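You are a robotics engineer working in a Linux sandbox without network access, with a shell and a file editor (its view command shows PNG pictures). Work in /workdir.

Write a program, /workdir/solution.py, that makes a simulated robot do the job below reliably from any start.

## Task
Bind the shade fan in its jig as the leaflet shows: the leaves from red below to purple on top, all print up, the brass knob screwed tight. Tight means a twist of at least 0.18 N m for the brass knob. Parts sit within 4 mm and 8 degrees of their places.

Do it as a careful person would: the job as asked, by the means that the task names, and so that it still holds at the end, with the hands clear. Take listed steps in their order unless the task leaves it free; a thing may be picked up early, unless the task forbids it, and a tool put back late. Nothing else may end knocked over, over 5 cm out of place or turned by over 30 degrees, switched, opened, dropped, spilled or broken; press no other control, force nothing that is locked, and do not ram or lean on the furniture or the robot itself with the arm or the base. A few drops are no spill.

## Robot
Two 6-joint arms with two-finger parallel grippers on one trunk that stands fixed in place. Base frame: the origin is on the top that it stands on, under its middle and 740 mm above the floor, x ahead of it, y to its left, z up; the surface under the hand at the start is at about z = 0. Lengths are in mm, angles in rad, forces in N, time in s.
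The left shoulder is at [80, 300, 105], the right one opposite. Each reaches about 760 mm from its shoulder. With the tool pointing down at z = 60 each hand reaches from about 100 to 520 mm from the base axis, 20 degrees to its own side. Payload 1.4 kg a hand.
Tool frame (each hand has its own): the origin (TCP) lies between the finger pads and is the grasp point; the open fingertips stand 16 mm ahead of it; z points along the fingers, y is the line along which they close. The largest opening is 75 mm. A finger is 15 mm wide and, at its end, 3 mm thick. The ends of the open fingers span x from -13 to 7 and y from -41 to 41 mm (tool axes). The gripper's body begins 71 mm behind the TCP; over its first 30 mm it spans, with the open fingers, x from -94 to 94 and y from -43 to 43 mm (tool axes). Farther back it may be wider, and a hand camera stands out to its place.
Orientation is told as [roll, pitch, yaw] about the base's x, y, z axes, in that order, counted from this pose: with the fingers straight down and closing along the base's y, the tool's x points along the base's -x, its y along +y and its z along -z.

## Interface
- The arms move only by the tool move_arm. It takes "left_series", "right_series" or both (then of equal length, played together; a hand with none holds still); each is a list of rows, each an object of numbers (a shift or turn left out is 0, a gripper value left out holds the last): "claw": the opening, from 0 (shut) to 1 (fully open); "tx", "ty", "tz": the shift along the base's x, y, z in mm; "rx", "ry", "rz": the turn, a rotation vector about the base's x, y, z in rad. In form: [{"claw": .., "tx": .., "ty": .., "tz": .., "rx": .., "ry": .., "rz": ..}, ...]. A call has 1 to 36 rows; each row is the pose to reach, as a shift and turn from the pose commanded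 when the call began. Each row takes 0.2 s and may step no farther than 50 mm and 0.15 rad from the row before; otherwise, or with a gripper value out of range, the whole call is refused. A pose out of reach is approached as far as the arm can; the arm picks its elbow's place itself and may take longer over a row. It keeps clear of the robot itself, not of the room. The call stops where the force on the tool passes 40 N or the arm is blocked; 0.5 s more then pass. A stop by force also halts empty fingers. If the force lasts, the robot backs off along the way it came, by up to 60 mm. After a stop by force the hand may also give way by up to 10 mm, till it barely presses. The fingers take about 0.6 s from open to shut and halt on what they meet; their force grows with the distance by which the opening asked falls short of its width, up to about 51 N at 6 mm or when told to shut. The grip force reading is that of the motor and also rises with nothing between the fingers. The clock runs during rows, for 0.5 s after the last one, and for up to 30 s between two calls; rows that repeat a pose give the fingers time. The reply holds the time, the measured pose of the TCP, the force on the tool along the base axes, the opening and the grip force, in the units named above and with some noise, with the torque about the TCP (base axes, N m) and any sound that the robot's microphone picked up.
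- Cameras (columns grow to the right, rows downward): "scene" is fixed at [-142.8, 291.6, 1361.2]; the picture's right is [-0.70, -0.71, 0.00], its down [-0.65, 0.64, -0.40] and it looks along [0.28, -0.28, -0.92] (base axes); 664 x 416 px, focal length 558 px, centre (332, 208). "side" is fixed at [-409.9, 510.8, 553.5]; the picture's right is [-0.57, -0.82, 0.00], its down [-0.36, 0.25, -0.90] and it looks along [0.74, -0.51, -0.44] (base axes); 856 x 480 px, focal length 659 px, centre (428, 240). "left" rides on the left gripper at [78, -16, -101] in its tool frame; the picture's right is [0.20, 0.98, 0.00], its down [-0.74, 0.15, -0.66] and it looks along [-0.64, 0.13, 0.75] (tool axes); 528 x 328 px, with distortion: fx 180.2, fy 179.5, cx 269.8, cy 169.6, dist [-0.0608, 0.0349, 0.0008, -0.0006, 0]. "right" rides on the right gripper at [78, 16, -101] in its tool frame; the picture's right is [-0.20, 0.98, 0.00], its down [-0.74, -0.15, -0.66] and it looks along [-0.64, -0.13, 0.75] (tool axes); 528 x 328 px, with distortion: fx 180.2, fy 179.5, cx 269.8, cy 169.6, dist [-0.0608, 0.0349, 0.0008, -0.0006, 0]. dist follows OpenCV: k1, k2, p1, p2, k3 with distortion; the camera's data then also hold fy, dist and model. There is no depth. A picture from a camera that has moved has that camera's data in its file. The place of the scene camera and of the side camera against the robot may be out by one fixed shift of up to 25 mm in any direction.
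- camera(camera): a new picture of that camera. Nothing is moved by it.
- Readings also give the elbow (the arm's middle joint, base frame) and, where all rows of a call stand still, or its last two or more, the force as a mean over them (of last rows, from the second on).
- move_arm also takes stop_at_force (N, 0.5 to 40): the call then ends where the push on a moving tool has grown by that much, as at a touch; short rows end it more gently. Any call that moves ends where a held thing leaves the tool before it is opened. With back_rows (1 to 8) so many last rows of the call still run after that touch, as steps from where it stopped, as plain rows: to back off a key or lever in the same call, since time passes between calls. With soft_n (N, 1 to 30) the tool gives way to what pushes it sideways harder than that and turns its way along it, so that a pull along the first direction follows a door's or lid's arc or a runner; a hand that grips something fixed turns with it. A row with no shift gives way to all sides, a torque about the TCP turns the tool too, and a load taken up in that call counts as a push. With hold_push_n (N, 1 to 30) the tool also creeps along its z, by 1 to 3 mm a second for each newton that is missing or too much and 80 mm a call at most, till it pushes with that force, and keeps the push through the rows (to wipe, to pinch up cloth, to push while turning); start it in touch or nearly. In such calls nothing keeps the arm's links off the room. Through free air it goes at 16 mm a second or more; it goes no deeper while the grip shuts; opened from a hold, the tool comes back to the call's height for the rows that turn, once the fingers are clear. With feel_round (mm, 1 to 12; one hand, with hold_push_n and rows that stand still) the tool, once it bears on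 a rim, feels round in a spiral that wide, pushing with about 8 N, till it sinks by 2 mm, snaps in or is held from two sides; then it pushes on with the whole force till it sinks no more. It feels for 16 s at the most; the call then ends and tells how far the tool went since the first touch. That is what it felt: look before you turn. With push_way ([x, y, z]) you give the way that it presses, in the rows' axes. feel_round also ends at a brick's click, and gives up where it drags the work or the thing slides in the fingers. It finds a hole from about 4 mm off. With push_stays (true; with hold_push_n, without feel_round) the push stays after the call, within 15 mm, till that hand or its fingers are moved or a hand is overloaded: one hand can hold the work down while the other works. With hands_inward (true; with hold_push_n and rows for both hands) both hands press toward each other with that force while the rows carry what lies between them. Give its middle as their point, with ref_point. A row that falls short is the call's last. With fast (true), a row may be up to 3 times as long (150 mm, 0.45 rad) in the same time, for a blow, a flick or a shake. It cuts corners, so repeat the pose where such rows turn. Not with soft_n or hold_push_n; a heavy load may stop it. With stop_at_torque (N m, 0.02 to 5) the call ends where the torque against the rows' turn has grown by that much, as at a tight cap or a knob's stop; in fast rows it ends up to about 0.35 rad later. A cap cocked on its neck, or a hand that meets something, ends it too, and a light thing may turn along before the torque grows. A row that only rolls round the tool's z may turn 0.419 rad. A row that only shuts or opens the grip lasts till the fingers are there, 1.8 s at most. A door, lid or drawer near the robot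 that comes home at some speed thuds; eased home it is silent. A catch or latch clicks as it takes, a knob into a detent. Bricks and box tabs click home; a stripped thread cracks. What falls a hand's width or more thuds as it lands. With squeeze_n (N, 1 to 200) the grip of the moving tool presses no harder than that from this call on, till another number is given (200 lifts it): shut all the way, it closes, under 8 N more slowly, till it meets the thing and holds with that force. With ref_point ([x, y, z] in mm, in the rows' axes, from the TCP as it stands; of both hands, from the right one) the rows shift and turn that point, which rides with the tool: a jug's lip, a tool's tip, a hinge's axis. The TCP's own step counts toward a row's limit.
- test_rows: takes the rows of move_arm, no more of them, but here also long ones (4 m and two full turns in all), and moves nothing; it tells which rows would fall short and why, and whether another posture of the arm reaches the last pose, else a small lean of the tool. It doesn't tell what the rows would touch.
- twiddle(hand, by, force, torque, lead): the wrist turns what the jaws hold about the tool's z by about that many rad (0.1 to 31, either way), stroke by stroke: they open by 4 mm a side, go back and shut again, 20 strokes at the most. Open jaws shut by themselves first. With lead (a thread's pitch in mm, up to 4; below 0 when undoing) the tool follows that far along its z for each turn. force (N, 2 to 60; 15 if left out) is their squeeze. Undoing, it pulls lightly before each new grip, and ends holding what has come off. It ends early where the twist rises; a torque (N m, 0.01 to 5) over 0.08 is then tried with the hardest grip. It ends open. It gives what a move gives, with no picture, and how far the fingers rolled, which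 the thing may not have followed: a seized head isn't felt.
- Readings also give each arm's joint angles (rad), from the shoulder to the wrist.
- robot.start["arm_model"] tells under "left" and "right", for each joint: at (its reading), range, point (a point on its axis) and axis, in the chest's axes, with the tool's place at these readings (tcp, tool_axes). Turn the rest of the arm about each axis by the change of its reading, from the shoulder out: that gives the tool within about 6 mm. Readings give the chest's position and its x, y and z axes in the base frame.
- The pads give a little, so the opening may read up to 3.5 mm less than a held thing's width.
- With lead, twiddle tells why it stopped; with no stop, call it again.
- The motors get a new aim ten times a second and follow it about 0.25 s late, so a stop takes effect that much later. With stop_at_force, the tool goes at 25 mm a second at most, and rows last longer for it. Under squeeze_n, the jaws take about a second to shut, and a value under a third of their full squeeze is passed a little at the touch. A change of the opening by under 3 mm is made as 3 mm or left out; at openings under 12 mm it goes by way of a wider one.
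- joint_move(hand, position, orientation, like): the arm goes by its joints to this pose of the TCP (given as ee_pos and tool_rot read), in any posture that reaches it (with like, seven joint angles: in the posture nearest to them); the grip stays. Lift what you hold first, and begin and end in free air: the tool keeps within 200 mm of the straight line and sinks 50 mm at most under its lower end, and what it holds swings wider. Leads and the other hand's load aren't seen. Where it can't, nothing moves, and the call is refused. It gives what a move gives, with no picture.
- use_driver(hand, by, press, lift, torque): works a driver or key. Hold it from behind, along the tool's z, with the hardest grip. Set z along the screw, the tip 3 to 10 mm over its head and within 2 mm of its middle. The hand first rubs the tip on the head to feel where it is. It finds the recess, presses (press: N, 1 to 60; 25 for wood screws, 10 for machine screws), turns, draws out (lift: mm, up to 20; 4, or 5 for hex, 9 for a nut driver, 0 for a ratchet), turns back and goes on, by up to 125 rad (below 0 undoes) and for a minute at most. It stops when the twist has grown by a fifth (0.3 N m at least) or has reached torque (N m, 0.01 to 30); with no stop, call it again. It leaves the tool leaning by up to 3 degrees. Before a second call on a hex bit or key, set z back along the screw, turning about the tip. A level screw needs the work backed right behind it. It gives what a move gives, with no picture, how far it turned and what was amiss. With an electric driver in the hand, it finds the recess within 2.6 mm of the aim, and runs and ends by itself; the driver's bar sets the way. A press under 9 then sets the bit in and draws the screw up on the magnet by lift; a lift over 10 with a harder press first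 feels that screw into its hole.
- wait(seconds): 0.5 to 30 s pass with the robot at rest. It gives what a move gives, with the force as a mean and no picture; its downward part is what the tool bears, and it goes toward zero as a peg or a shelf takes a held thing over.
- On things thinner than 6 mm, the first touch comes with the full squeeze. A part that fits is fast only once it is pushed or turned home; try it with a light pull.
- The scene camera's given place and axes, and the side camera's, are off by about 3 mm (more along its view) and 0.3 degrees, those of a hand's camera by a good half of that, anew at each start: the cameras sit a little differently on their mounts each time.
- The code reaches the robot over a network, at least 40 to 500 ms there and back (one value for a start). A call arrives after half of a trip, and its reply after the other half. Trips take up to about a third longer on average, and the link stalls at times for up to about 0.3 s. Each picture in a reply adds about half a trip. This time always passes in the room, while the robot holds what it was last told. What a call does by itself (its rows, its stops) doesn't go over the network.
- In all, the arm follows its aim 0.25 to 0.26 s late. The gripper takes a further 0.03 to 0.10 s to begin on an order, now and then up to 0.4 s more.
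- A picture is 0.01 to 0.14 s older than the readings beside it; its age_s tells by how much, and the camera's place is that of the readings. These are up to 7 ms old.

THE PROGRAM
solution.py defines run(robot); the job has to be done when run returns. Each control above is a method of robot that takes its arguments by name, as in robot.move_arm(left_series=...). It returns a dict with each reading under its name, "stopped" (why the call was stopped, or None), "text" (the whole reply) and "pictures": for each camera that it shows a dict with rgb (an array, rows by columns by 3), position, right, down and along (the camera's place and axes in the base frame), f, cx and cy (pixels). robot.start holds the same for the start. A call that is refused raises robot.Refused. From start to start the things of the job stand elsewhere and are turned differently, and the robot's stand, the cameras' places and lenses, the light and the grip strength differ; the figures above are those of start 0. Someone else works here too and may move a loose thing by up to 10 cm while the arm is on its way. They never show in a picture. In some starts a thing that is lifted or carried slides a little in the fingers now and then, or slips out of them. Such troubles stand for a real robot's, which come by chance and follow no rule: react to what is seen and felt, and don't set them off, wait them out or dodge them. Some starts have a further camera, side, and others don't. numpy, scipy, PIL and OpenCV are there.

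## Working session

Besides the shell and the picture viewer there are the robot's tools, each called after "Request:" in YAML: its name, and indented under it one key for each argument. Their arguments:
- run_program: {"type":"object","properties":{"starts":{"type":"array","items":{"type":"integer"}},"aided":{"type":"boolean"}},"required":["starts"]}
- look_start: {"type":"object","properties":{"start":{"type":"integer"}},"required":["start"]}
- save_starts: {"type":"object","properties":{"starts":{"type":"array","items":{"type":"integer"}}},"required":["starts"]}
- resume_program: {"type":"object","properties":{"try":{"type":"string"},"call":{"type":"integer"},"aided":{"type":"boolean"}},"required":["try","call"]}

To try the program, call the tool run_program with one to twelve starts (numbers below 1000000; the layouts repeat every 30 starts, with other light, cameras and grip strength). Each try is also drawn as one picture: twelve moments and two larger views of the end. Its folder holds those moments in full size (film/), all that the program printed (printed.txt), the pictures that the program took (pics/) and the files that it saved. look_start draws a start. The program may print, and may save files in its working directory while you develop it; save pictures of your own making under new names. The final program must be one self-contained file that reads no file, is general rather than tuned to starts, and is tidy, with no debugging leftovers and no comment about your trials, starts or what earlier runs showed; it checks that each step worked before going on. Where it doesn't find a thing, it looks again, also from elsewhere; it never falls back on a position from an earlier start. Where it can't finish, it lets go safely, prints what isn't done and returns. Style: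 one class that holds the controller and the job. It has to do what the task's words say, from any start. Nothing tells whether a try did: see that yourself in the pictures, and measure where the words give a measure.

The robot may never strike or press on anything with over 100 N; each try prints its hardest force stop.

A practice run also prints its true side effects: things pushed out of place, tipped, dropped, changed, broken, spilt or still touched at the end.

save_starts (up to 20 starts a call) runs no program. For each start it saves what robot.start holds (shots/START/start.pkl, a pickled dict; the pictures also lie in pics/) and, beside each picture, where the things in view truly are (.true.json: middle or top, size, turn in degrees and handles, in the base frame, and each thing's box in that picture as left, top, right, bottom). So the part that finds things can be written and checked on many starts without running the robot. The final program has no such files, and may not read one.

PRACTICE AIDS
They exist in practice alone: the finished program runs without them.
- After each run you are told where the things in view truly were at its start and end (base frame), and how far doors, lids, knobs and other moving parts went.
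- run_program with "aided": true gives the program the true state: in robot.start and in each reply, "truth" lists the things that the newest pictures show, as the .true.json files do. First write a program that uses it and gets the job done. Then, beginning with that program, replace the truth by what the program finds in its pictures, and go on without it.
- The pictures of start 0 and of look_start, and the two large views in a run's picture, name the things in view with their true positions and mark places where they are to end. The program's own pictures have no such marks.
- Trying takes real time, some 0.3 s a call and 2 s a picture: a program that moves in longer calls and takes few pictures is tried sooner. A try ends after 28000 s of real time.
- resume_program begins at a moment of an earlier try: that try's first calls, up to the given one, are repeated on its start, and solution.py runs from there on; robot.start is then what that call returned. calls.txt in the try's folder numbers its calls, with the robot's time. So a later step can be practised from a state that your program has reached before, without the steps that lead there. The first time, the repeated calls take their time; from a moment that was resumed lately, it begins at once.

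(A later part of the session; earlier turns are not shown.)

```bash
cd /workdir && sed -n 1,420p src/d_job.py
```

```text
# ---------------------------------------------------------------- ways to hold the things

TIPS = np.array([(7, 0, 16), (-5, 0, 16)], float)


def hand_points(opening):
    """Points on the outside of the hand; all but the fingertips carry a margin."""
    back = [(-14, 9), (-24, -2), (-34, -13), (-45, -22), (-58, -30), (-72, -38), (-97, -44)]
    finger = [(x, y, 16) for x in (7, 1, -5) for y in (0, 4)] + [(x, y, z) for x, z in back for y in (0, 9)]
    finger += [(9, 8, 0), (9, 14, -20), (9, 20, -40), (-20, 16, -30), (-40, 20, -50)]
    body = [(x, y, z) for x, z in ((-97, -60), (-97, -100), (0, -62), (45, -62), (100, -80), (105, -130)) for y in (0, 43)]
    half = np.r_[np.array(finger, float) + (0, opening / 2, 0), body]
    return np.r_[half, half * (1, -1, 1)]


def grip_at(point, yaw, tilt, depth):
    R = turn(UP * np.radians(yaw)) @ turn([0, -np.radians(tilt), 0]) @ DOWN
    return pose(R, np.array(point) - depth * R[:, 2])


def grips_of(name):
    """The ways to hold a thing, each with its cost: poses of the tool in the thing's frame."""
    if name == 'knob':
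        return [(2 * abs(tilt), grip_at((0, 0, 6), yaw, tilt, 10) @ shift(x=-3 * (tilt < 0)))
                for yaw in range(0, 360, 15) for tilt in (-22, -11, 0, 10, 20, 30)]
    if name == 'back cover':
        return [(abs(tilt) + .3 * abs(yaw - 180), grip_at(HOLE + UP * 29, yaw, tilt, 8))
                for yaw in range(0, 360, 15) for tilt in range(-10, 41, 10)]
    return [(abs(tilt) + cost, grip_at((x, 0, 2), yaw, tilt, 9))
            for x, yaw, cost in ((-20, 0, 0), (2, 180, 12), (20, 0, 30), (-25, 180, 30), (30, 180, 30))
            for tilt in range(-10, 36, 5)]


def suits_jig(name, grip):
    """Whether a thing that is held like this can be seen well enough, with the fingers clear of the jig's pins."""
    if name == 'knob':
        return -.17 < grip[2, 0] < .45
    if name == 'back cover':
        return abs(grip[2, 0]) < .3
    x = apply(grip, TIPS.mean(0))[0]
    return -34 < x < -5 if grip[0, 0] < 0 else -16 < x < 22


def width_of(name):
    return {'knob': 2 * KNOB_RADIUS, 'back cover': 6}.get(name, WIDTH)


# ---------------------------------------------------------------- the job

HANDS = ('left', 'right')
STICTION = np.array([6, 11, -10, 7, 7, 8]) * 1e-3
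CRUISE = 135
MARGIN = 9
PATIENCE = 4500
AREA = np.array([(-20, -720), (520, 720)])
MAP = np.array([(-80, -800), (760, 800)])
NEAR = (.025, .025, .03, 5, 5, 3), (10, 4, 2, 2)
STEADY = (.004, .004, .008, 1.5, 1.5, .7), (5, 2, 2)
STRIDE = .135
CAUGHT = 6
SPOTS = np.stack(np.mgrid[-10:10.1:.25, -10:10.1:.25], -1)


def clears_pole(arm, q):
    """Whether the wrist's motor and the hand stay off the pole that leans back from the trunk."""
    tool, _, axes = chain(arm, q)
    points = np.r_[[apply(tool, arm.wrist) + 72 * arm.sign[1] * axes[4]], apply(tool, hand_points(50))]
    gaps = np.hypot(points[:, 0] + .27 * (points[:, 2] - 90).clip(0), points[:, 1])
    return gaps[0] > 68 and gaps[1:].min() > 38


def alike(T, U, limit):
    return norm((T - U)[:3] * (60, 60, 60, 1)) < limit


def belief_round(spot, spread):
    """A map of SPOTS that tells how likely each is, for something that should be at this spot."""
    return (1 + (norm(SPOTS - spot, axis=2) / spread) ** 2 / 6) ** -4


class FanBinder:
    def __init__(self, robot):
        self.robot, self.now = robot, robot.start
        chest = np.array(robot.start['chest position'])
        self.arms = {hand: make_arm(robot.start['arm_model'][hand], chest) for hand in HANDS}
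        self.aims = {hand: self.joints(hand) for hand in HANDS}
        self.mounts = {hand: inv(self.tool(hand)) @ make_view(robot.start['pictures'][hand]).pose for hand in HANDS}
        self.hand = HANDS[0]
        self.parked = set()
        self.places = {}
        self.scene_shift = np.eye(4)
        self.bare = self.clutter = None
        self.layers, self.top = 0, None
        self.post = HOLE + UP * (SEAT + POST)
        self.load = self.held = None
        self.sights, self.tried, self.barred, self.margin = {}, [], [], MARGIN
        self.stroke, self.bias, self.turns, self.leeway = [], 0, 0, 12

    # ------------------------------------------------------------ moving

    @property
    def arm(self):
        return self.arms[self.hand]

    def joints(self, hand):
        return np.array(self.now[hand + '_joint angles'])[JOINTS]

    def tool(self, hand):
        R = Rotation.from_euler('xyz', self.now[hand + '_tool_rot']).as_matrix()
        return pose(R @ DOWN, self.now[hand + '_ee_pos'])

    def opening(self):
        return self.now[self.hand + '_grip_width']

    def series(self, route, opening=None):
        start, turned, rows = forward(self.arm, self.aims[self.hand]), np.zeros(3), []
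        for q in route:
            T = forward(self.arm, q)
            least = rotation_vector(T @ inv(start))
            turned = min((least + 2 * np.pi * k * unit(least) for k in (0, -1, 1)), key=lambda v: norm(v - turned))
            values = np.r_[T[:3, 3] - start[:3, 3], turned]
            rows.append(dict(zip(('tx', 'ty', 'tz', 'rx', 'ry', 'rz'), values.tolist())))
            if opening is not None:
                rows[-1]['claw'] = opening / 75
        return {self.hand + '_series': rows}

    def play(self, route, opening=None, **options):
        """Takes the working hand through these joint angles, one row for each."""
        self.parked.discard(self.hand)
        for first in range(0, len(route), 36):
            part = route[first:first + 36]
            self.now = self.robot.move_arm(**self.series(part, opening), **options)
            self.aims[self.hand] = part[-1].copy()
            short = re.search(r'out of reach\D*(\d*)', self.now['text'])
            if short:
                self.barred.append((self.hand, forward(self.arm, part[:int(short.group(1) or 0) or None][-1]), 20))
            if self.now['stopped'] or short:
                self.aims[self.hand] = self.joints(self.hand)
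                raise RuntimeError('the arm stopped: %s' % (self.now['stopped'] or 'out of reach'))

    def move(self, marks, pace=25, settle=False, **options):
        """Moves through these joint angles; to settle, it ends with a dying shake that frees the sticking joints."""
        route, before = [], self.aims[self.hand]
        for q in marks:
            for count in range(1, 200):
                part = [before + (q - before) * i / count for i in range(count + 1)]
                poses = [forward(self.arm, p) for p in part]
                if all(norm(A[:3, 3] - B[:3, 3]) < pace and norm(rotation_vector(A @ inv(B))) < .14
                       for A, B in zip(poses, poses[1:])):
                    break
            route, before = route + part[1:], q
        if settle:
            route += [before + STICTION * size for size in (2.6, -2.4, 2.1, -1.9, 1.7, -1.4, 1.2, -1, 0)]
        self.play(route, **options)
        if settle:
            off = self.joints(self.hand) - self.aims[self.hand]
            if abs(off).max() > .06:
                raise RuntimeError('something holds the hand back')
            self.aims[self.hand] += off - .6 * np.clip(off, -.006, .006)

    def go(self, *poses, **options):
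        self.move([lean_to_reach(self.arm, T) for T in poses], **options)

    def grip(self, opening, **options):
        self.play([self.aims[self.hand]] * 2, opening, **options)

    def dipped(self, q, depth, point=(0, 0, 0)):
        """The joint angles at which a point that rides with the tool has sunk this far by the shoulder alone."""
        T, points, axes = chain(self.arm, q)
        return q + np.eye(6)[1] * depth / -np.cross(axes[1], apply(T, point) - points[1])[2]

    def poise(self, T, height, point=(0, 0, 0), **options):
        """Settles where a dip by this height leads to the pose."""
        self.move([self.dipped(lean_to_reach(self.arm, T), -height, point)], pace=12, settle=True, **options)

    def dip(self, depth, point=(0, 0, 0)):
        """Sinks by the shoulder alone, so that the other joints stay where they have settled."""
        q = self.aims[self.hand].copy()
        q[1] = self.joints(self.hand)[1] + STICTION[1]
        self.move([self.dipped(q, depth, point)], pace=3)

    def aloft(self, T):
        """Joint angles above this pose at which the hand and its load pass over the work and round the robot."""
        load = apply(inv(self.held), body_of(self.load)) if self.load else TIPS
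        T = shift(z=max(0, CRUISE - T[2, 3])) @ T
        for _ in range(8):
            q = lean_to_reach(self.arm, T)
            points = apply(forward(self.arm, q), load)
            push = np.r_[0, 0, max(0, 86 - points[:, 2].min())]
            for centre, room in ((np.zeros(2), 65), (self.arm.base, 85)):
                push[:2] += unit(T[:2, 3] - centre) * max(0, room - norm(points[:, :2] - centre, axis=1).min())
            if norm(push) < 1:
                break
            T = shift(*push) @ T
        return q

    def way(self, start, end):
        """Joint angles from above one pose to above another, as straight as the arm's own base allows."""
        ends = [self.aloft(start), self.aloft(end)]
        a, b = (forward(self.arm, q)[:3, 3] - np.r_[self.arm.base, 0] for q in ends)
        angles = np.arctan2([a[1], b[1]], [a[0], b[0]])
        least = min(norm(a[:2]), norm(b[:2]), 240)
        count = int(max(norm(b - a) / 42, abs(ends[1] - ends[0]).sum() / .25)) + 1
        marks = []
        for part in np.arange(1, count) / count:
            point, angle = a + part * (b - a), angles[0] + part * (angles[1] - angles[0])
            point[:2] = self.arm.base + max(norm(point[:2]), least) * np.array([np.cos(angle), np.sin(angle)])
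            marks.append(self.aloft(pose(forward(self.arm, ends[0] + part * (ends[1] - ends[0]))[:3, :3], point)))
        return [ends[0]] + marks + [ends[1]]

    def rise(self):
        T = forward(self.arm, self.aims[self.hand])
        marks = [lean_to_reach(self.arm, shift(z=z) @ T) for z in (12, 28, 50) if T[2, 3] + z < CRUISE - 10]
        self.move(marks + [self.aloft(T)])

    def travel(self, T, **options):
        if forward(self.arm, self.aims[self.hand])[2, 3] < CRUISE - 30:
            self.rise()
        marks = self.way(forward(self.arm, self.aims[self.hand]), T)
        self.move(marks, pace=46, **options)
        if abs(self.joints(self.hand) - marks[-1]).max() > .03:
            self.aims[self.hand] = self.joints(self.hand)
            self.move(marks[-1:])

    def is_barred(self, hand, T):
        return any(other == hand and alike(T, U, limit) for other, U, limit in self.barred)

    def tries(self, hand, T, limit):
        """How often this hand has been at about this pose for the thing in hand."""
        return sum(other == hand and alike(T, U, limit) for other, U in self.tried)

    def passes(self, T, margin=0):
        """Asks the robot whether the hand can get to this pose, and that far round it, without meeting the robot."""
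        marks = self.way(forward(self.arm, self.aims[self.hand]), T)
        round_it = [shift(*margin * way) @ T for way in np.array([(0, 0), (1, 0), (0, 1), (-1, 0), (0, -1)])]
        route = marks[:-1:len(marks) // 30 + 1] + marks[-1:] + [lean_to_reach(self.arm, U) for U in round_it]
        if all(clears_pole(self.arm, q) for q in route[1:]):
            if not self.robot.test_rows(**self.series(route)).get(self.hand + ' hand would fall short'):
                return True
        self.barred.append((self.hand, T, 3 + self.margin))
        return False

    def relax(self):
        """Settles for less room round the hand from now on."""
        self.barred, self.margin = [], self.margin / 3

    def narrow(self, name):
        """The opening with which the fingers go down beside a thing."""
        return max(34, width_of(name) + (18 if self.margin == MARGIN else 13))

    def wide(self, name):
        """The opening on the way to a thing: full for the sake of the view, unless room is short."""
        return 75 if self.margin == MARGIN else self.narrow(name)

    def park(self):
        """Swings the working hand out to its own side, clear of the work and of the scene camera's view."""
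        side = 1 if self.hand == 'left' else -1
        if self.hand not in self.parked:
            self.travel(level(*(self.arm.base + (-30, side * 260)), CRUISE, side * 1.7) @ pose(DOWN))
            self.parked.add(self.hand)

    def use(self, hand):
        self.hand = HANDS[1 - HANDS.index(hand)]
        self.park()
        self.hand = hand

    # ------------------------------------------------------------ looking

    def look(self):
        self.now = self.robot.camera(camera=self.hand)
        view = make_view(self.now['pictures'][self.hand])
        view.tool = view.pose @ inv(self.mounts[self.hand])
        cover_gripper(view, view.tool, self.opening())
        return view

    def overview(self, picture=None):
        view = make_view(picture or self.robot.camera(camera='scene')['pictures']['scene'])
        view.pose = self.scene_shift @ view.pose
        cover(view, corners_of((-42, -42, 0), (42, 42, 95)))
        for hand in HANDS:
            cover_arm(view, self.arms[hand], self.joints(hand))
        return view

    def filled(self):
        """How many plates lie in the jig, counting one that doesn't lie right yet."""
        stray = [T for name, T in self.places.items() if name in PLATES[self.layers:][:1] and name != self.load]
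        return self.layers + sum(norm((T - self.places['jig'])[:2, 3]) < 45 for T in stray if 'jig' in self.places)

    def spot(self, view, name):
        """Where the scene camera may show a thing; the less striking ones are sought apart from the known ones."""
        view = SimpleNamespace(**{**vars(view), 'free': view.free.copy()})
        for other, T in self.places.items():
            if other != name and name not in LEAVES:
                cover(view, apply(T, body_of(other)), 1)
        return hints(view, name, self.filled(), *AREA)

    def explore(self):
        """Maps the table with the scene camera, with the arms in two places, and sets that camera right by the jig."""
        views = [self.overview(self.robot.start['pictures']['scene'])]
        for self.hand in HANDS:
            self.park()
        views.append(self.overview())
        for name in LEAVES + ['jig', 'front cover', 'back cover', 'knob']:
            score, T = max((self.spot(view, name)[0] for view in views), key=lambda found: found[0])
            if score > .4:
                self.places[name] = T
        rough = self.places.get('jig')
        self.locate('jig')
        if rough is not None and norm(self.places['jig'][:2, 3] - rough[:2, 3]) < 40:
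            self.scene_shift = shift(*(self.places['jig'] - rough)[:2, 3])
            self.places = {name: T if name == 'jig' else self.scene_shift @ T for name, T in self.places.items()}
        for view in views:
            view.pose = self.scene_shift @ view.pose
        busy, seen = np.swapaxes([occupied(view, *MAP) for view in views], 0, 1)
        busy, seen = busy.any(0) & (busy | ~seen).all(0), seen.any(0)
        self.bare, strange = seen & ~busy, np.uint8(busy)
        for name, T in self.places.items():
            outline = apply(T, body_of(name) + 14 * np.sign(body_of(name)))[:, :2]
            cv2.fillConvexPoly(strange, cv2.convexHull(np.int32((outline - MAP[0]) / CELL)[:, ::-1].copy()), 0)
        self.clutter = 1.4 * CELL * (cv2.distanceTransform(strange, cv2.DIST_L2, 3) - 1).clip(0)

    def hover(self, point, spared):
        """Brings a hand's camera over this point, in a new way each time if it can; spared hands come last."""
        options = []
        for hand, arm in self.arms.items():
            out = point[:2] - arm.base
            radius = min(max(norm(out), 175), 135 + .6 * norm(out))
            for roll in np.arange(-3, 4) * .6 if norm(out) < 620 else []:
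                T = level(*(arm.base + radius * unit(out)), CRUISE, np.arctan2(out[1], out[0]) + roll) @ pose(DOWN)
                T = T @ shift(x=10)
                cost = radius / 10 + 4 * abs(roll) + self.crowding(T, 75) / 4 + 5 * (hand != self.hand)
                options.append((cost + 100 * (hand in spared) + 4 * self.tries(hand, T, 30), hand, T))
        for _, hand, T in sorted(options, key=lambda option: option[0]):
            self.use(hand)
            if self.passes(T):
                self.tried.append((hand, T))
                self.travel(T, opening=75)
                return True
        return False

    def guesses(self, name):
        """Places to look for a thing: where it was, where the scene camera hints at it, then everywhere."""
        if name in self.places:
            yield self.places[name]
        self.park()
        view = self.overview()
        yield from (T for score, T in self.spot(view, name) if score > .2)
        middle = self.places.get(name, self.places.get('jig', shift(250)))[:2, 3]
        spots = [(x, y) for x in (110, 260, 410) for y in range(-630, 631, 180) if abs(abs(y) - 300) > 100 or x > 150]

        def remoteness(spot):
            return norm(spot - middle) + 400 * plan_view(view, np.subtract(spot, 80), np.add(spot, 80), 0)[1].mean()

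        yield from (shift(*spot) for spot in sorted(spots, key=remoteness))

    def locate(self, name):
        """Finds a thing with a hand's camera, looking from right above it."""
        spared = list(self.sights) if name != 'jig' and self.margin < MARGIN else []
        for guess in self.guesses(name):
            for attempt in range(3):
                if not self.hover(guess[:3, 3], spared):
                    break
                view = self.look()
                T = recognise(view, name, guess, self.filled(), self.top)
                if T is None:
                    break
                if norm((T - guess)[:2, 3]) < 30 * (1 + attempt):
                    self.places[name] = T
                    return view
                guess = T
        raise LookupError('the %s is nowhere to be seen' % name)

    def refind(self, view, name, doubt=None):
        """Brings the place of a thing up to date from this picture; doubt: how far off it may be, if that is known."""
        was = self.places[name]
        found = doubt and fit(view, name, shape_of(name, self.filled(), self.top), was, *doubt)
        T = found.pose if found and found.share > .5 else recognise(view, name, was, self.filled(), self.top, 60)
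        if T is not None:
            self.places[name] = T
        if T is None or norm((T - was)[:3, 3]) > (25 if doubt else 70) or norm(rotation_vector(T @ inv(was))) > .3:
            raise RuntimeError('the %s is not where it was' % name)
        return T

    def find_top(self, view):
        """Finds how the uppermost plate lies in the jig, which then helps to find the jig."""
        self.top, name = None, PLATES[self.layers - 1]
        for doubt in (NEAR, None):
            jig = self.refind(view, 'jig', doubt)
            found = fit(view, name, shape_of(name), jig @ shift(z=SEAT + THICK * (self.layers - 1)),
                        (1e-4, 1e-4, .02, 2, 2, .01), (5, 2, 2))
            if found.share > .55:
                self.top = inv(jig) @ found.pose
                break
        return self.refind(view, 'jig', NEAR)

    def find_load(self, view, least=.45):
        """Finds how the hand holds its load now, and marks what the load hides. A slip has to show clearly."""
        if abs(self.opening() - width_of(self.load) + 1) > 2.6:
            raise RuntimeError('the %s is not in the fingers' % self.load)
        shape = seen_from(self.held, shape_of(self.load))
        shape = plain(shape) if 'cover' in self.load else shape
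        best = fit(view, self.load, shape, view.tool, (.004, .03, .004, 1, .3, .7), (4, 2, 2))
        spread = (.03, .05, .05, 2, 2.5, 2.5) if self.load == 'back cover' else (.03, .05, .025, 4, 2.5, 3)
        pivot, slides = shift(z=9), (0,) if self.load in ('knob', 'back cover') else (0, 12, -12)
        for pitch, slide in [(p, s) for p in (0, .15, -.15, .3, -.3, .5, -.5) for s in slides]:
            guess = view.tool @ pivot @ pose(turn([0, pitch, 0]), (slide, 0, 0)) @ inv(pivot)
            found = fit(view, self.load, shape, guess, spread, (14, 5, 2, 2))
            if found.share > best.share + .06 and found.score > best.score:
                best = found
            if best.share > .68:
                break
        if best.share < least:
            raise RuntimeError('the %s lies askew in the fingers' % self.load)
        T = best.pose @ inv(self.held)
        self.held = inv(T) @ view.tool
        cover(view, apply(T, body_of(self.load)))
        return T
```

```bash
cd /workdir && sed -n 420,940p src/d_job.py
```

```text
    def watch(self):
        """The load's pose in the jig's frame."""
        view = self.look()
        T = self.find_load(view)
        return inv(self.refind(view, 'jig', STEADY)) @ T

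    # ------------------------------------------------------------ planning

    def crowding(self, T, opening):
        """The cost of a pose of the hand near the trunk or an arm's base."""
        points = apply(T, hand_points(opening))
        gaps = [norm(points[:, :2] - centre, axis=1).min() for centre in [(0, 0)] + [arm.base for arm in self.arms.values()]]
        return 2 * max(0, 90 - min(gaps))

    def strain(self, hand, T, opening=50):
        q = inverse(self.arms[hand], T)
        room = slack(self.arms[hand], q)
        if room < .07 or norm(T[:2, 3]) < 220 and not clears_pole(self.arms[hand], q):
            return np.inf
        return 3 / room + self.crowding(T, opening)

    def heights(self, points, but):
        """How high things stand under these points; what is unknown is taken to rise steeply from its outline."""
        cells = np.clip(np.round((points[:, :2] - MAP[0]) / CELL), 0, np.array(self.clutter.shape) - 1).astype(int)
        tops = self.clutter[cells[:, 0], cells[:, 1]]
        for name, T in self.places.items():
            x, y, _ = apply(inv(level(*T[:3, 3], yaw_of(T))), points).T
            for x0, y0, length, width, top in blocks_of(name, self.layers) if name != but else []:
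                tops = np.maximum(tops, (T[2, 3] + top) * ((abs(x - x0) < length + 3) & (abs(y - y0) < width + 3)))
        return tops

    def hindrance(self, name, hand, T):
        """The cost of taking or leaving a thing with the tool at this pose."""
        cost = self.strain(hand, T)
        if cost < np.inf:
            points = apply(T, hand_points(width_of(name) + 18))
            cost += 4 * np.maximum(self.heights(points, name) - points[:, 2].clip(0), 0).max()
        return cost

    def on_post(self, z, yaw):
        return level(self.post[0], self.post[1], z, yaw)

    def turned(self, yaw):
        return self.places['jig'] @ self.on_post(SEAT + POST - 3, yaw)

    def sweep(self, hand, grip):
        """The yaws in the jig, in clockwise order, through which this hand can turn the knob in one stroke."""
        yaws, best, run = -np.arange(0, 4 * np.pi, STRIDE), [], []
        for yaw in yaws:
            T = self.turned(yaw) @ grip
            run = run + [yaw] if self.strain(hand, T) < 130 and not self.is_barred(hand, T) else []
            best = max(best, run, key=len)
        return best[max(0, len(best) - 21) // 2:][:21]

    def goal(self, name, hand, grip):
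        """Where a thing is in the jig's frame as it meets the tip of the post, or None if it can't get there."""
        if name == 'knob':
            yaws = self.sweep(hand, grip)
            return self.on_post(self.post[2], yaws[0]) if len(yaws) > 4 else None
        if name == 'back cover':
            return shift(z=self.post[2])
        return self.on_post(self.post[2], np.arctan2(-self.post[1], PINS[0][0] - self.post[0])) @ pose(t=-HOLE)

    def placing(self, name, hand, grip):
        """The cost of bringing a thing, held like this, into the jig."""
        if not suits_jig(name, grip):
            return np.inf
        if name == 'knob':
            count = len(self.sweep(hand, grip))
            return 3 * (21 - count) if count > 4 else np.inf
        return max(self.strain(hand, self.places['jig'] @ shift(z=z) @ grip) for z in (SEAT + THICK * self.layers, 73))

    def plan(self, name):
        """Chooses a hand and a grip, and tells whether they serve all the way into the jig."""
        options, costs = [], {}
        places = {hand: self.sights.get(hand, self.places[name]) for hand in HANDS}
        for hand in HANDS:
            for cost, grip in grips_of(name):
                T = places[hand] @ grip
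                cost += self.hindrance(name, hand, T) + 5 * (hand != self.hand) + 25 * self.tries(hand, T, 20)
                if cost < np.inf:
                    key = hand, round(grip[2, 0], 2) if name == 'knob' else len(options)
                    if key not in costs:
                        costs[key] = self.placing(name, hand, grip)
                    options += [(cost + costs[key], hand, grip, True), (cost + 200, hand, grip, False)]
        for cost, hand, grip, direct in sorted(options, key=lambda option: option[0]):
            goal = self.goal(name, hand, grip) if direct and cost < np.inf else None
            poses = [places[hand] @ grip] + ([] if goal is None else [self.places['jig'] @ goal @ grip])
            if cost < np.inf and not any(self.is_barred(hand, T) for T in poses):
                self.use(hand)
                if abs(self.opening() - self.wide(name)) > 4:
                    self.grip(self.wide(name))
                if all(self.passes(T, self.margin) for T in poses):
                    self.places[name] = places[hand]
                    return grip, goal is not None
        self.relax()
        raise RuntimeError('the %s is out of reach' % name)

    def resting_places(self):
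        """Places to put the load down, best first: where it came from, then bare spots of the table."""
        name, origin, jig = self.load, self.places[self.load], self.places['jig']
        busy, seen = occupied(self.overview(), *MAP)
        room = cv2.distanceTransform(np.uint8(self.bare & ~(busy & seen)), cv2.DIST_L2, 3) * CELL
        spine = [(x, 0, 0) for x in ((0,) if name == 'knob' else np.linspace(-62, 62, 7))]
        places = []
        for x in range(100, 440, 20):
            for y in range(-640, 641, 20):
                for yaw in np.radians(np.arange(0, 360, 15)):
                    T = level(x, y, 0, yaw)
                    cells = np.round((apply(T, spine)[:, :2] - MAP[0]) / CELL).astype(int)
                    gap = room[cells[:, 0], cells[:, 1]].min()
                    if gap > 32:
                        places.append((norm(T[:2, 3] - jig[:2, 3]) / 20 + 3 * max(0, 52 - gap), T))
        if origin[2, 2] > .997 and origin[2, 3] < 21 and norm((origin - jig)[:2, 3]) > 90:
            places.append((-20, origin))
        onward = [(cost + self.placing(name, hand, grip), hand, grip) for hand in HANDS
                  for cost, grip in grips_of(name) if abs(grip[2, 0]) < (.1 if name in ('knob', 'back cover') else .3)]
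        onward = [option for option in onward if option[0] < np.inf]
        ranked = []
        for cost, T in sorted(places, key=lambda place: place[0]):
            if len(ranked) > 8 and cost > ranked[8][0] - 10:
                break
            cost += self.hindrance(name, self.hand, T @ self.held)
            if cost < np.inf:
                cost += min([300] + [more + self.strain(hand, T @ grip) for more, hand, grip in onward])
                ranked = sorted(ranked + [(cost, T)], key=lambda place: place[0])
        return [T for _, T in ranked[:12]]

    # ------------------------------------------------------------ taking and leaving

    def overhang(self, grip):
        """How far the fingertips stand out below a thing that is held like this."""
        return max(0, -apply(grip, TIPS)[:, 2].min())

    def take(self, name, grip):
        self.tried.append((self.hand, self.places[name] @ grip))
        self.sights.pop(self.hand, None)
        self.travel(self.places[name] @ grip, opening=self.wide(name))
        T = self.sights[self.hand] = self.refind(self.look(), name)
        self.grip(self.narrow(name))
        if self.strain(self.hand, T @ grip) == np.inf or not self.passes(T @ grip, self.margin / 2):
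            raise RuntimeError('the %s cannot be taken like this' % name)
        across = (T @ grip)[:3, 1]
        self.go(shift(*35 * unit(UP - across * across[2])) @ T @ grip)
        T = self.refind(self.look(), name, NEAR)
        on_table = T[2, 3] < 8 and name != 'back cover'
        self.poise(shift(z=self.overhang(grip) * on_table) @ T @ grip, 7)
        self.dip(10 if on_table else 7)
        held = inv(T) @ self.tool(self.hand)
        held[:3, 3] -= held[:3, 1] * (held[:3, 1] @ (held[:3, 3] - grip[:3, 3]))
        self.sights = {}
        self.grip(0, squeeze_n=35)
        if abs(self.opening() - width_of(name) + 1) > 2.6:
            raise RuntimeError('the fingers missed the %s' % name)
        self.load, self.held = name, held
        self.rise()
        self.find_load(self.look())

    def let_go(self):
        self.grip(self.narrow(self.load))
        self.load = self.held = None
        self.rise()

    def put_down(self):
        """Leaves the load where it can be taken anew."""
        for T in self.resting_places():
            on_table = T[2, 3] < 8
            if self.passes(T @ self.held, self.margin / 2):
                self.travel(T @ self.held)
                self.find_load(self.look(), 0)
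                self.go(shift(z=25) @ T @ self.held)
                self.go(shift(z=self.overhang(self.held) * on_table - 2) @ T @ self.held, pace=5)
                self.places[self.load] = T
                return self.let_go()
        raise LookupError('there is no room to put the %s down' % self.load)

    # ------------------------------------------------------------ working in the jig

    def survey(self, name, grip):
        """With the empty hand: finds the post, and the jig as it shows from where this thing will go on."""
        seat = shift(z=8) @ self.goal(name, self.hand, grip) @ grip
        self.travel(self.places['jig'] @ seat, opening=self.wide(name))
        self.refind(self.look(), 'jig')
        if self.layers and self.filled() == self.layers:
            aside = self.places['jig'] @ shift(*(self.post - apply(seat, (30, 0, 12)))[:2], 8) @ seat
            if self.strain(self.hand, aside) < 45 and not self.is_barred(self.hand, aside):
                self.go(aside)
            view = self.look()
            jig = self.find_top(view)
            tip = fit(view, 'post', lambda eye: post_shape(self.layers, eye), jig @ pose(t=self.post),
                      (.005, .005, .001, 1, 1, .1), (3, 2, 2))
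            if tip.share > .5:
                self.post[:2] += .8 * (apply(inv(jig), tip.pose[:3, 3]) - self.post)[:2]
        if name == 'knob':
            return self.survey_stroke(grip)
        self.go(self.places['jig'] @ seat)
        self.refind(self.look(), 'jig', NEAR)

    def survey_stroke(self, grip):
        """With the empty hand: where the tip of the post shows from each part of a stroke that turns the knob."""
        yaws, tips = [], []
        while not yaws or not all(self.passes(self.turned(yaw) @ grip, self.margin) for yaw in yaws[-1:] + yaws[:-1:4]):
            yaws = self.sweep(self.hand, grip)
            if len(yaws) < 5:
                self.relax()
                raise RuntimeError('the hand cannot turn the knob')
        marks = np.linspace(yaws[-1], yaws[0], len(yaws) // 6 + 3)
        for yaw in marks:
            seat = self.places['jig'] @ self.on_post(self.post[2] + 8, yaw) @ grip
            if tips:
                self.go(seat)
            else:
                self.travel(seat, opening=self.wide('knob'))
                self.go(self.refind(self.look(), 'jig') @ self.on_post(self.post[2] + 8, yaw) @ grip)
            tips.append(apply(self.refind(self.look(), 'jig', NEAR), self.post))
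        curve = np.polyfit(marks, tips, 2)
        self.stroke = [pose(self.places['jig'][:3, :3] @ turn(UP * yaw), np.polyval(curve, yaw)) for yaw in yaws]

    def approach(self, goal):
        """Brings the load over the jig."""
        self.travel(self.places['jig'] @ goal @ self.held)
        self.find_load(self.look())
        self.go(self.places['jig'] @ shift(z=14) @ goal @ self.held)
        self.watch()

    def check_reach(self):
        if self.placing(self.load, self.hand, self.held) == np.inf:
            raise RuntimeError('the %s has shifted too far in the fingers' % self.load)

    def seat_cover(self):
        """Lowers the back cover between the jig's pins."""
        self.approach(shift(z=self.post[2]))
        marks = np.array([(-64, 0, 0), (60, 0, 0)])
        for height in (72, 42):
            for _ in range(6):
                self.check_reach()
                self.go(self.places['jig'] @ shift(z=height) @ self.held, pace=12, settle=True)
                if abs(apply(self.watch(), marks) - marks)[:, :2].max() < 1.4:
                    break
        self.go(self.places['jig'] @ shift(z=SEAT - 3) @ self.held, pace=6)

    def align(self, goal, hole, belief, drift):
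        """Settles where a dip has good odds to bring the hole onto the post; tells where it will land, and from what height."""
        odds = cv2.GaussianBlur(belief, (0, 0), 3)
        best = SPOTS[np.unravel_index(odds.argmax(), odds.shape)]
        for attempt in range(10):
            self.check_reach()
            point = apply(inv(self.held), hole)
            self.poise(self.places['jig'] @ shift(*best - drift) @ goal @ self.held, 4.5, point)
            seen = self.watch()
            off, q = apply(seen, hole) - (*self.post[:2], goal[2, 3]), self.joints(self.hand)
            before, after = (apply(inv(self.places['jig']) @ forward(self.arm, p), point)
                             for p in (q, self.dipped(q, off[2] + 1, point)))
            landing = (off + after - before)[:2] + drift
            worth = odds.flat[norm(SPOTS - landing, axis=2).argmin()] / odds.max()
            swing = abs(apply(seen, (PINS[0][0], 0, 0))[1]) if self.load != 'knob' else 0
            if worth > .85 - .05 * attempt and swing < 1.6 + .06 * attempt and 1 < off[2] < 9:
                break
        return landing, off[2]

    def touch(self, goal, hole, belief, drift=0):
        """Dips the load toward the post; tells where its hole should land, and where it has got to."""
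        landing, height = self.align(goal, hole, belief, drift)
        self.dip(height + goal[2, 3] - self.post[2] + 7.5, apply(inv(self.held), hole))
        return landing, apply(self.watch(), hole) - self.post

    def back_off(self):
        self.go(shift(z=12) @ forward(self.arm, self.aims[self.hand]), pace=6)
        self.watch()

    def thread(self, goal):
        """Brings the load's hole onto the post; each miss tells where the post is not.

        The knob sinks only a little, and the camera tells its distance poorly. So it first touches the
        tip beside its hole, to learn how high that is by the joints and how high it seems."""
        self.approach(goal)
        sight = apply(goal @ self.held, self.mounts[self.hand][:3, 3]) - self.post
        knob, slant = self.load == 'knob', sight[:2] / sight[2]
        hole = np.zeros(3) if knob else HOLE
        seems, heights, drift, odds = [-.8], [], np.zeros(2), 1
        if knob:
            seems.append(self.touch(shift(z=1.5) @ goal, hole, belief_round(7 * (goal @ self.held)[:2, 1], 2.5))[1][2])
            heights.append(self.tool(self.hand)[2, 3])
            self.back_off()
        for _ in range(20 if knob else 12):
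            error = np.clip(np.median(seems), -4, 4)
            belief = odds * (belief_round(.8 * error * slant, 1.3) if knob else belief_round(-.4 * slant, 1))
            landing, landed = self.touch(shift(z=np.clip(seems[-1], 0, 4) * knob) @ goal, hole, belief, drift)
            height = self.tool(self.hand)[2, 3]
            if (height < np.percentile(heights, 75) - 1.5) if knob else (landed[2] < min(error, -.8) - 2.5):
                return shift(*landed[:2]) @ goal
            seems.append(landed[2])
            heights.append(height)
            odds = odds * (1 - .85 / (1 + np.exp((norm(SPOTS - landed[:2], axis=2) - 1.1) / .25)))
            drift = np.clip(drift + .4 * (landed[:2] - landing), -1.5, 1.5)
            self.back_off()
        raise RuntimeError('the %s does not go onto the post' % self.load)

    def lay_plate(self):
        """Threads a leaf or the front cover and lowers it onto the stack."""
        aim = self.thread(self.goal(self.load, self.hand, self.held))
        low = SEAT + THICK * self.layers + self.overhang(self.held) + 1 - self.post[2]
        if low < -10:
            start = self.joints(self.hand)
            q = lean_to_reach(self.arm, self.places['jig'] @ shift(z=low) @ aim @ self.held)
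            self.move([q + np.clip(3 * (q - start), -abs(STICTION), abs(STICTION))], pace=5)

    def check_plate(self, name, above):
        """Makes sure that this plate lies flat in its place on the stack."""
        place = shift(z=SEAT + THICK * self.layers)
        self.top = None
        slop = 2.8 if self.layers == 2 else 4.5 if self.layers == 1 else 5.5
        for height in (12, 40, 25):
            self.go(self.places['jig'] @ shift(z=height) @ above, opening=self.wide(name))
            view = self.look()
            jig = self.refind(view, 'jig', NEAR)
            found = fit(view, name, shape_of(name), jig @ place, (.04, .03, .02, 2.5, 2, 2.5), (8, 3, 2, 2))
            self.places[name] = found.pose
            off = apply(inv(jig) @ found.pose, body_of(name)) - apply(place, body_of(name))
            if is_good(view, name, found) and abs(off[:, :2]).max() < 3.6 and off[:, 2].max() < slop:
                return
        raise RuntimeError('the %s does not lie right' % name)

    def route(self, grip, z=0):
        """Joint angles for a stroke that turns the knob; grip: the tool's pose at the tip of the post."""
        return [lean_to_reach(self.arm, T @ shift(z=z) @ grip) for T in self.stroke]

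    def turn_knob(self, route):
        """Follows a stroke; tells how many steps the hand got through, and whether the fingers slipped."""
        try:
            self.move(route)
        except RuntimeError:
            steps, slipped = self.progress(route), 'left the tool' in self.now['text']
            if not slipped:
                self.stroke = self.stroke[:max(5, steps)]
            return steps, slipped
        return len(route) - 1, False

    def progress(self, route):
        return int(np.argmin([norm(q - self.aims[self.hand]) for q in route]))

    def start_knob(self):
        """Sets the knob on the post and gives it its first turn."""
        self.bias, self.turns, self.leeway = np.clip(apply(inv(self.held), (0, 0, 6))[1], -3.5, 3.5), 0, 12
        self.thread(self.on_post(self.post[2], yaw_of(inv(self.places['jig']) @ self.stroke[0])))
        self.follow_post(1)
        stroke, route = self.stroke, self.route(inv(self.stroke[0]) @ self.tool(self.hand), -4)
        steps, _ = self.turn_knob(route)
        try:
            view = self.look()
            knob = self.find_load(view)
            self.places['jig'] = shift(*(stroke[steps] - stroke[0])[:3, 3]) @ self.places['jig']
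            if norm((apply(inv(self.refind(view, 'jig', NEAR)), knob[:3, 3]) - self.post)[:2]) > 4:
                raise RuntimeError('the knob has slid off the post')
        except RuntimeError:
            self.move(route[steps::-1])
            raise
        self.grip(self.narrow('knob'))
        self.places['knob'] = knob
        self.load = self.held = None

    def follow_post(self, part):
        """Shifts the stroke toward where the post was last seen from its beginning."""
        drift = part * (apply(self.places['jig'], self.post) - self.stroke[0][:3, 3])
        self.stroke = [shift(*drift) @ T for T in self.stroke]

    def sits_on_post(self, view):
        """Whether the knob, just found in this picture, is on the post."""
        knob = self.places['knob'][:3, 3]
        if knob[2] < 28 or norm(knob - apply(self.places['jig'], self.post)) > 70:
            return False
        return norm((apply(inv(self.refind(view, 'jig')), knob) - self.post)[:2]) < self.leeway

    def knob_gap(self):
        """How far the knob stands above the front cover, if that shows."""
        view = self.look()
        jig = self.refind(view, 'jig', NEAR)
        found = fit(view, 'knob', knob_shape, jig @ self.on_post(62, 0), (.01, .01, .001, .7, .7, 3), (6, 2, 2))
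        self.places['knob'] = found.pose
        x, y, z = apply(inv(jig), found.pose[:3, 3])
        if is_good(view, 'knob', found) and norm((x, y) - self.post[:2]) < 3:
            return z - SEAT - THICK * self.layers
        if self.turns < CAUGHT:
            self.leeway /= 2
            raise RuntimeError('the knob is not on the post')
        return np.nan

    def twist(self):
        return self.now[self.hand + '_moment'][2]

    def tighten(self, route, enough):
        """Turns slowly till the twist rises, then on in small steps; tells whether it got to be enough."""
        try:
            self.play([a + (b - a) * part for a, b in zip(route, route[1:]) for part in (1 / 3, 2 / 3, 1)][:36],
                      stop_at_torque=.2)
            return False
        except RuntimeError:
            if 'torque' not in (self.now['stopped'] or ''):
                raise
        if abs(self.joints(self.hand) - route[-1])[5] > .25:
            axis = shift(y=self.bias)
            start = forward(self.arm, self.aims[self.hand]) @ axis
            for angle in np.arange(1, 17) * .02:
                self.play([lean_to_reach(self.arm, start @ level(0, 0, 0, angle) @ inv(axis))] * 3)
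                if self.twist() > enough:
                    return True
        return False

    def screw_knob(self):
        """Turns the knob down with a light grip that slips at the end, then tight with a firm one."""
        grip = pose(DOWN) @ shift(0, -self.bias, -16)
        self.survey_stroke(grip)
        tips, gaps, friction, seated = -4, [9], [.05], False
        while self.turns < 110:
            gaps.append(self.knob_gap())
            self.follow_post(.5)
            firm = seated or all(gap < .6 for gap in gaps[-3:]) or self.turns > 42
            self.move(self.route(grip, tips + 3 * (self.turns < 9))[:1], pace=8, settle=True, opening=44)
            self.grip(0, squeeze_n=200 if firm else 12)
            route, idle = self.route(grip, tips), np.clip(np.median(friction), .03, .15)
            missed = self.opening() - 2 * KNOB_RADIUS
            if abs(missed) > 2.6:
                tips += 2 * np.sign(missed)
                if not -9 < tips < 3:
                    self.turns = 0
                    raise RuntimeError('the fingers miss the knob')
            elif not firm:
                seated = self.turn_knob(route)[1] or self.twist() > idle + .1
                friction += [self.twist()] * int(gaps[-1] > 1.5 and not seated)
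            elif self.tighten(route, .29 + idle):
                self.grip(self.narrow('knob'))
                self.go(shift(z=12) @ forward(self.arm, self.aims[self.hand]))
                if self.knob_gap() > 3 and self.turns < 28:
                    raise RuntimeError('the knob jams above the cover')
                return
            steps = self.progress(route)
            self.turns += STRIDE * steps
            self.grip(self.narrow('knob'))
            self.move(self.route(grip, 4)[steps::-1])
        raise LookupError('the knob does not get tight')

    # ------------------------------------------------------------ the whole job

    def fit_in(self, name):
        """One go at a thing; tells whether it is in, or has only been put down within better reach."""
        view = self.locate(name) if self.turns < CAUGHT else None
        if name == 'knob' and (view is None or self.sits_on_post(view)):
            self.use(max(HANDS, key=lambda hand: len(self.sweep(hand, grip_at((0, 0, 0), 0, 0, 16)))))
            self.screw_knob()
            return True
        self.sights = {hand: T for hand, T in self.sights.items() if norm((T - self.places[name])[:3, 3]) < 45}
        self.sights.setdefault(self.hand, self.places[name])
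        grip, direct = self.plan(name)
        if direct:
            self.survey(name, grip)
        self.take(name, grip)
        if not direct or self.placing(name, self.hand, self.held) == np.inf:
            self.put_down()
            return False
        if name == 'knob':
            self.start_knob()
            self.screw_knob()
            return True
        above = self.goal(name, self.hand, grip) @ grip
        self.seat_cover() if name == 'back cover' else self.lay_plate()
        self.places[name] = self.places['jig'] @ shift(z=SEAT + THICK * self.layers)
        self.let_go()
        self.check_plate(name, above)
        del self.places[name]
        self.layers += 1
        return True

    def recover(self):
        """Gets the hand empty and up in the air."""
        self.top = None
        self.grip(None)
        if self.load and self.opening() < 2.5:
            self.places[self.load] = level(*self.tool(self.hand)[:2, 3], 0, 0)
            self.load = self.held = None
        if self.load:
            self.rise()
            self.put_down()
        else:
            self.grip(min(75, max(34, self.opening() + 14)))
            self.rise()

    def add(self, name):
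        self.sights, self.tried, self.barred, self.margin, trouble = {}, [], [], MARGIN, None
        for go in range(1, 21):
            if self.now['clock'] > PATIENCE:
                raise LookupError('it takes too long')
            if go % 5 == 0:
                self.relax()
            try:
                if trouble:
                    self.recover()
                    self.locate('jig')
                trouble = None
                if self.fit_in(name):
                    return
            except (RuntimeError, self.robot.Refused) as error:
                trouble = error
        raise LookupError(trouble or 'the %s cannot be brought to the jig' % name)

    def run(self):
        try:
            self.explore()
            for name in PLATES + ['knob']:
                self.add(name)
        except (LookupError, RuntimeError, self.robot.Refused) as error:
            print('Not done: %s (%s).' % (', '.join((PLATES + ['knob'])[self.layers:]), error))
        for _ in range(3):
            try:
                self.recover()
                return self.park()
            except (LookupError, RuntimeError, self.robot.Refused) as error:
                print('The hand is not clear yet (%s).' % error)
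```

```bash
cd /workdir && cat src/x_dev.py src/x_run.py; ls runs | tail -30
```

```text
import pickle,time
np.set_printoptions(suppress=True,linewidth=220,precision=1)
def six(T): return np.r_[T[:3,3],np.degrees(Rotation.from_matrix(T[:3,:3]).as_euler('xyz'))]
def overlay(view,fits,name=None,scale=2):
    im=view.image[:,:,::-1].astype(np.uint8)
    im=cv2.resize(im,None,fx=scale,fy=scale,interpolation=cv2.INTER_CUBIC)
    for f in fits:
        for p,h in zip(getattr(f,'uv',[]),getattr(f,'hits',[])):
            cv2.circle(im,tuple(np.round(((p+.5)*scale-.5)*8).astype(int)),8,(0,255,0) if h>.3 else (255,0,255),-1,cv2.LINE_AA,3)
    if name: cv2.imwrite(name,im)
    return im

import traceback,copy
_fit=fit;DEV=None
def fit(view,name,shape,guess,spread,reaches=(12,5,2,2)):
    f=_fit(view,name,shape,guess,spread,reaches)
    if DEV is not None and hasattr(view,'d'):
        view.d['fits'].append(dict(name=name,guess=guess,spread=spread,reaches=reaches,pose=f.pose,score=f.score,share=f.share,uv=getattr(f,'uv',[]),hits=getattr(f,'hits',[])))
        DEV.note('      fit',name,f.pose,'d',inv(guess)@f.pose,'%.0f %.2f %.2f'%(f.score,f.share,getattr(f,'tall',0)))
    return f
STATE=('aims','mounts','hand','parked','places','scene_shift','bare','clutter','layers','top','stroke','post','load','held','tried','bias','barred','margin','sights','turns','leeway')
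T0=time.time();ABORT=5400
class Abort(BaseException): pass
class Dev(FanBinder):
    def __init__(s,robot):
        s.f=open('log.txt','w');s.rec=[];s.n=0;s.truth={};s.events=[];s.states={}
        outer=s
        class R:
            start=robot.start;Refused=robot.Refused
            def __getattr__(_,k):
                def f(**a):
                    outer.n+=1
                    if time.time()-T0>ABORT: raise Abort()
                    r=getattr(robot,k)(**a)
                    if r.get('stopped'): outer.note('STOPPED',k,r['stopped'])
                    if k=='test_rows':
                        x=r.get(outer.hand+' hand would fall short')
                        if x: outer.note('   short',outer.hand,str(x)[:160])
                    else:
                        x=[l for l in r['text'].split('\n') if not l.startswith(('left_','right_','chest','clock','taken','stopped')) and 'joints allow' not in l]
                        x=[l for l in x if not l.startswith('stops so far')]
                        if x and k!='camera': outer.note('TEXT',k,str(x)[:200])
                    if k=='camera':
                        outer.pic=r['pictures'][a['camera']]
                        outer.seen={t['name'].replace(' shade leaf','').replace('binding ','').replace('brass ',''):t for t in r.get('truth',[])};outer.truth.update(outer.seen)
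                    return r
                return f
        if robot.start['clock']>0:
            st=pickle.load(open('/workdir/resume.pkl','rb'))
            s.robot,s.now=R(),robot.start;s.__dict__.update(st)
        else: super().__init__(R())
    def note(s,*w):
        print(s.n,'%.0f'%s.now['clock'],*[six(x) if getattr(x,'shape',0)==(4,4) else '%.2f'%x if isinstance(x,float) else x for x in w],file=s.f,flush=True)
    def tr(s,name):
        t=s.seen.get(name);return '' if not t else 'TRUE %s %s tilt %s z %s'%(t['centre'],t.get('yaw'),t.get('tilt'),t.get('foot_top_z'))
    def record(s,v,hand):
        v.d=dict(n=s.n,hand=hand,tool=getattr(v,'tool',None),pose=v.pose,opening=s.opening(),q={h:s.joints(h) for h in HANDS},layers=s.layers,load=s.load,held=s.held,fits=[],truth=s.seen,places=dict(s.places))
        s.rec.append(v.d);return v
    def look(s): return s.record(super().look(),s.hand)
    def overview(s,p=None): return super().overview(p) if p else s.record(super().overview(),'scene')
    def move(s,marks,*a,**k):
        was=marks[-1];super().move(marks,*a,**k);off=s.joints(s.hand)-was
        if abs(off).max()>.025: s.note('   OFF',(off*1e3).round(),'settle' if k.get('settle') else '',[f.name for f in traceback.extract_stack()][-4:-1])
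    def explore(s):
        if s.clutter is None:
            super().explore();s.note('PLACES',s.scene_shift[:2,3],{k:tuple(np.round(six(T)[[0,1,5]]).astype(int).tolist()) for k,T in s.places.items()})
    def add(s,name):
        if name=='knob' or PLATES.index(name)>=s.layers: super().add(name)
    def locate(s,name):
        v=super().locate(name);s.note('LOCATED',name,s.hand,s.places[name],s.tr(name));return v
    def plan(s,name):
        g,d=super().plan(name);s.note('PLAN',name,s.hand,g,d);return g,d
    def take(s,name,grip):
        super().take(name,grip);s.note('TOOK',name,s.opening(),inv(grip)@s.held)
    def put_down(s):
        n=s.load;super().put_down();s.note('PUT',n,s.places[n]);s.events.append('put '+n)
    def survey(s,name,grip):
        super().survey(name,grip);s.note('  post',s.post)
    def watch(s):
        T=super().watch();s.note('  watch',s.load,apply(T,(0,0,0) if s.load=='knob' else HOLE)-s.post,T,'held',s.held,s.now[s.hand+'_ft_force'],s.tr('knob') if s.load=='knob' else '');return T
    def dip(s,depth,point=(0,0,0)):
        super().dip(depth,point);s.note('  DIP',depth,s.now[s.hand+'_ft_force'])
    def survey_stroke(s,g):
        super().survey_stroke(g);s.note('STROKE',len(s.stroke),[T[:3,3]-s.stroke[0][:3,3] for T in s.stroke[::5]])
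    def thread(s,g):
        n=s.n;g=super().thread(g);s.note('THREADED',s.load,s.n-n);return g
    def check_plate(s,name,above):
        try: super().check_plate(name,above)
        finally: s.note('CHECK',name,inv(s.places['jig'])@s.places[name],s.tr(name))
    def knob_gap(s):
        g=super().knob_gap();s.note('KNOB',float(g),'turns',float(s.turns),s.tr('knob'),s.tr('jig'));return g
    def grip(s,o,**k):
        if s.layers==9 and o and s.opening()<32: s.note('  END',s.now[s.hand+'_moment'],s.now[s.hand+'_ft_force'],s.opening())
        super().grip(o,**k)
    def touch(s,*a):
        r=super().touch(*a);s.note('  TOUCH',*r,float(s.tool(s.hand)[2,3]));return r
    def twist(s):
        t=super().twist();s.note('   twist',float(t),'J6',float(s.joints(s.hand)[5]));return t
    def tighten(s,route,enough):
        m=s.now[s.hand+'_moment'];r=super().tighten(route,enough);s.note('TIGHTEN',r,float(enough),s.opening(),float(abs(s.joints(s.hand)-route[0])[5]),m,s.now[s.hand+'_moment']);return r
    def fit_in(s,name):
        s.states[s.n]=copy.deepcopy({k:getattr(s,k) for k in STATE+('arms',)})
        s.note('BEGIN',name)
        try: return super().fit_in(name)
        except Exception as e:
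            s.note('TROUBLE',name,repr(e),'@',[f.name for f in traceback.extract_tb(e.__traceback__)][2:]);s.events.append('%s: %s'%(name,str(e)[:50]));raise
    def recover(s):
        try: super().recover()
        except Exception as e: s.note('TROUBLE recover',repr(e));raise
def run(robot):
    global DEV
    t0=time.time();s=DEV=Dev(robot)
    try: s.run()
    except Abort: print('ABORTED')
    finally:
        pickle.dump(s.rec,open('rec.pkl','wb'));pickle.dump(s.states,open('states.pkl','wb'))
        print('layers',s.layers,'wall %.0f cpu %.0f'%(time.time()-t0,time.process_time()),[e[:60] for e in s.events[:7]],len(s.events))
018_start1
018_start15
018_start2
018_start3
018_start4
018_start6
019_start2
020_start2
021_start1
021_start10
021_start12
021_start13
021_start15
021_start18
021_start2
021_start26
021_start3
021_start6
022_start11
022_start14
022_start16
022_start17
022_start19
022_start20
022_start21
022_start22
022_start23
022_start3
022_start6
022_start8
```

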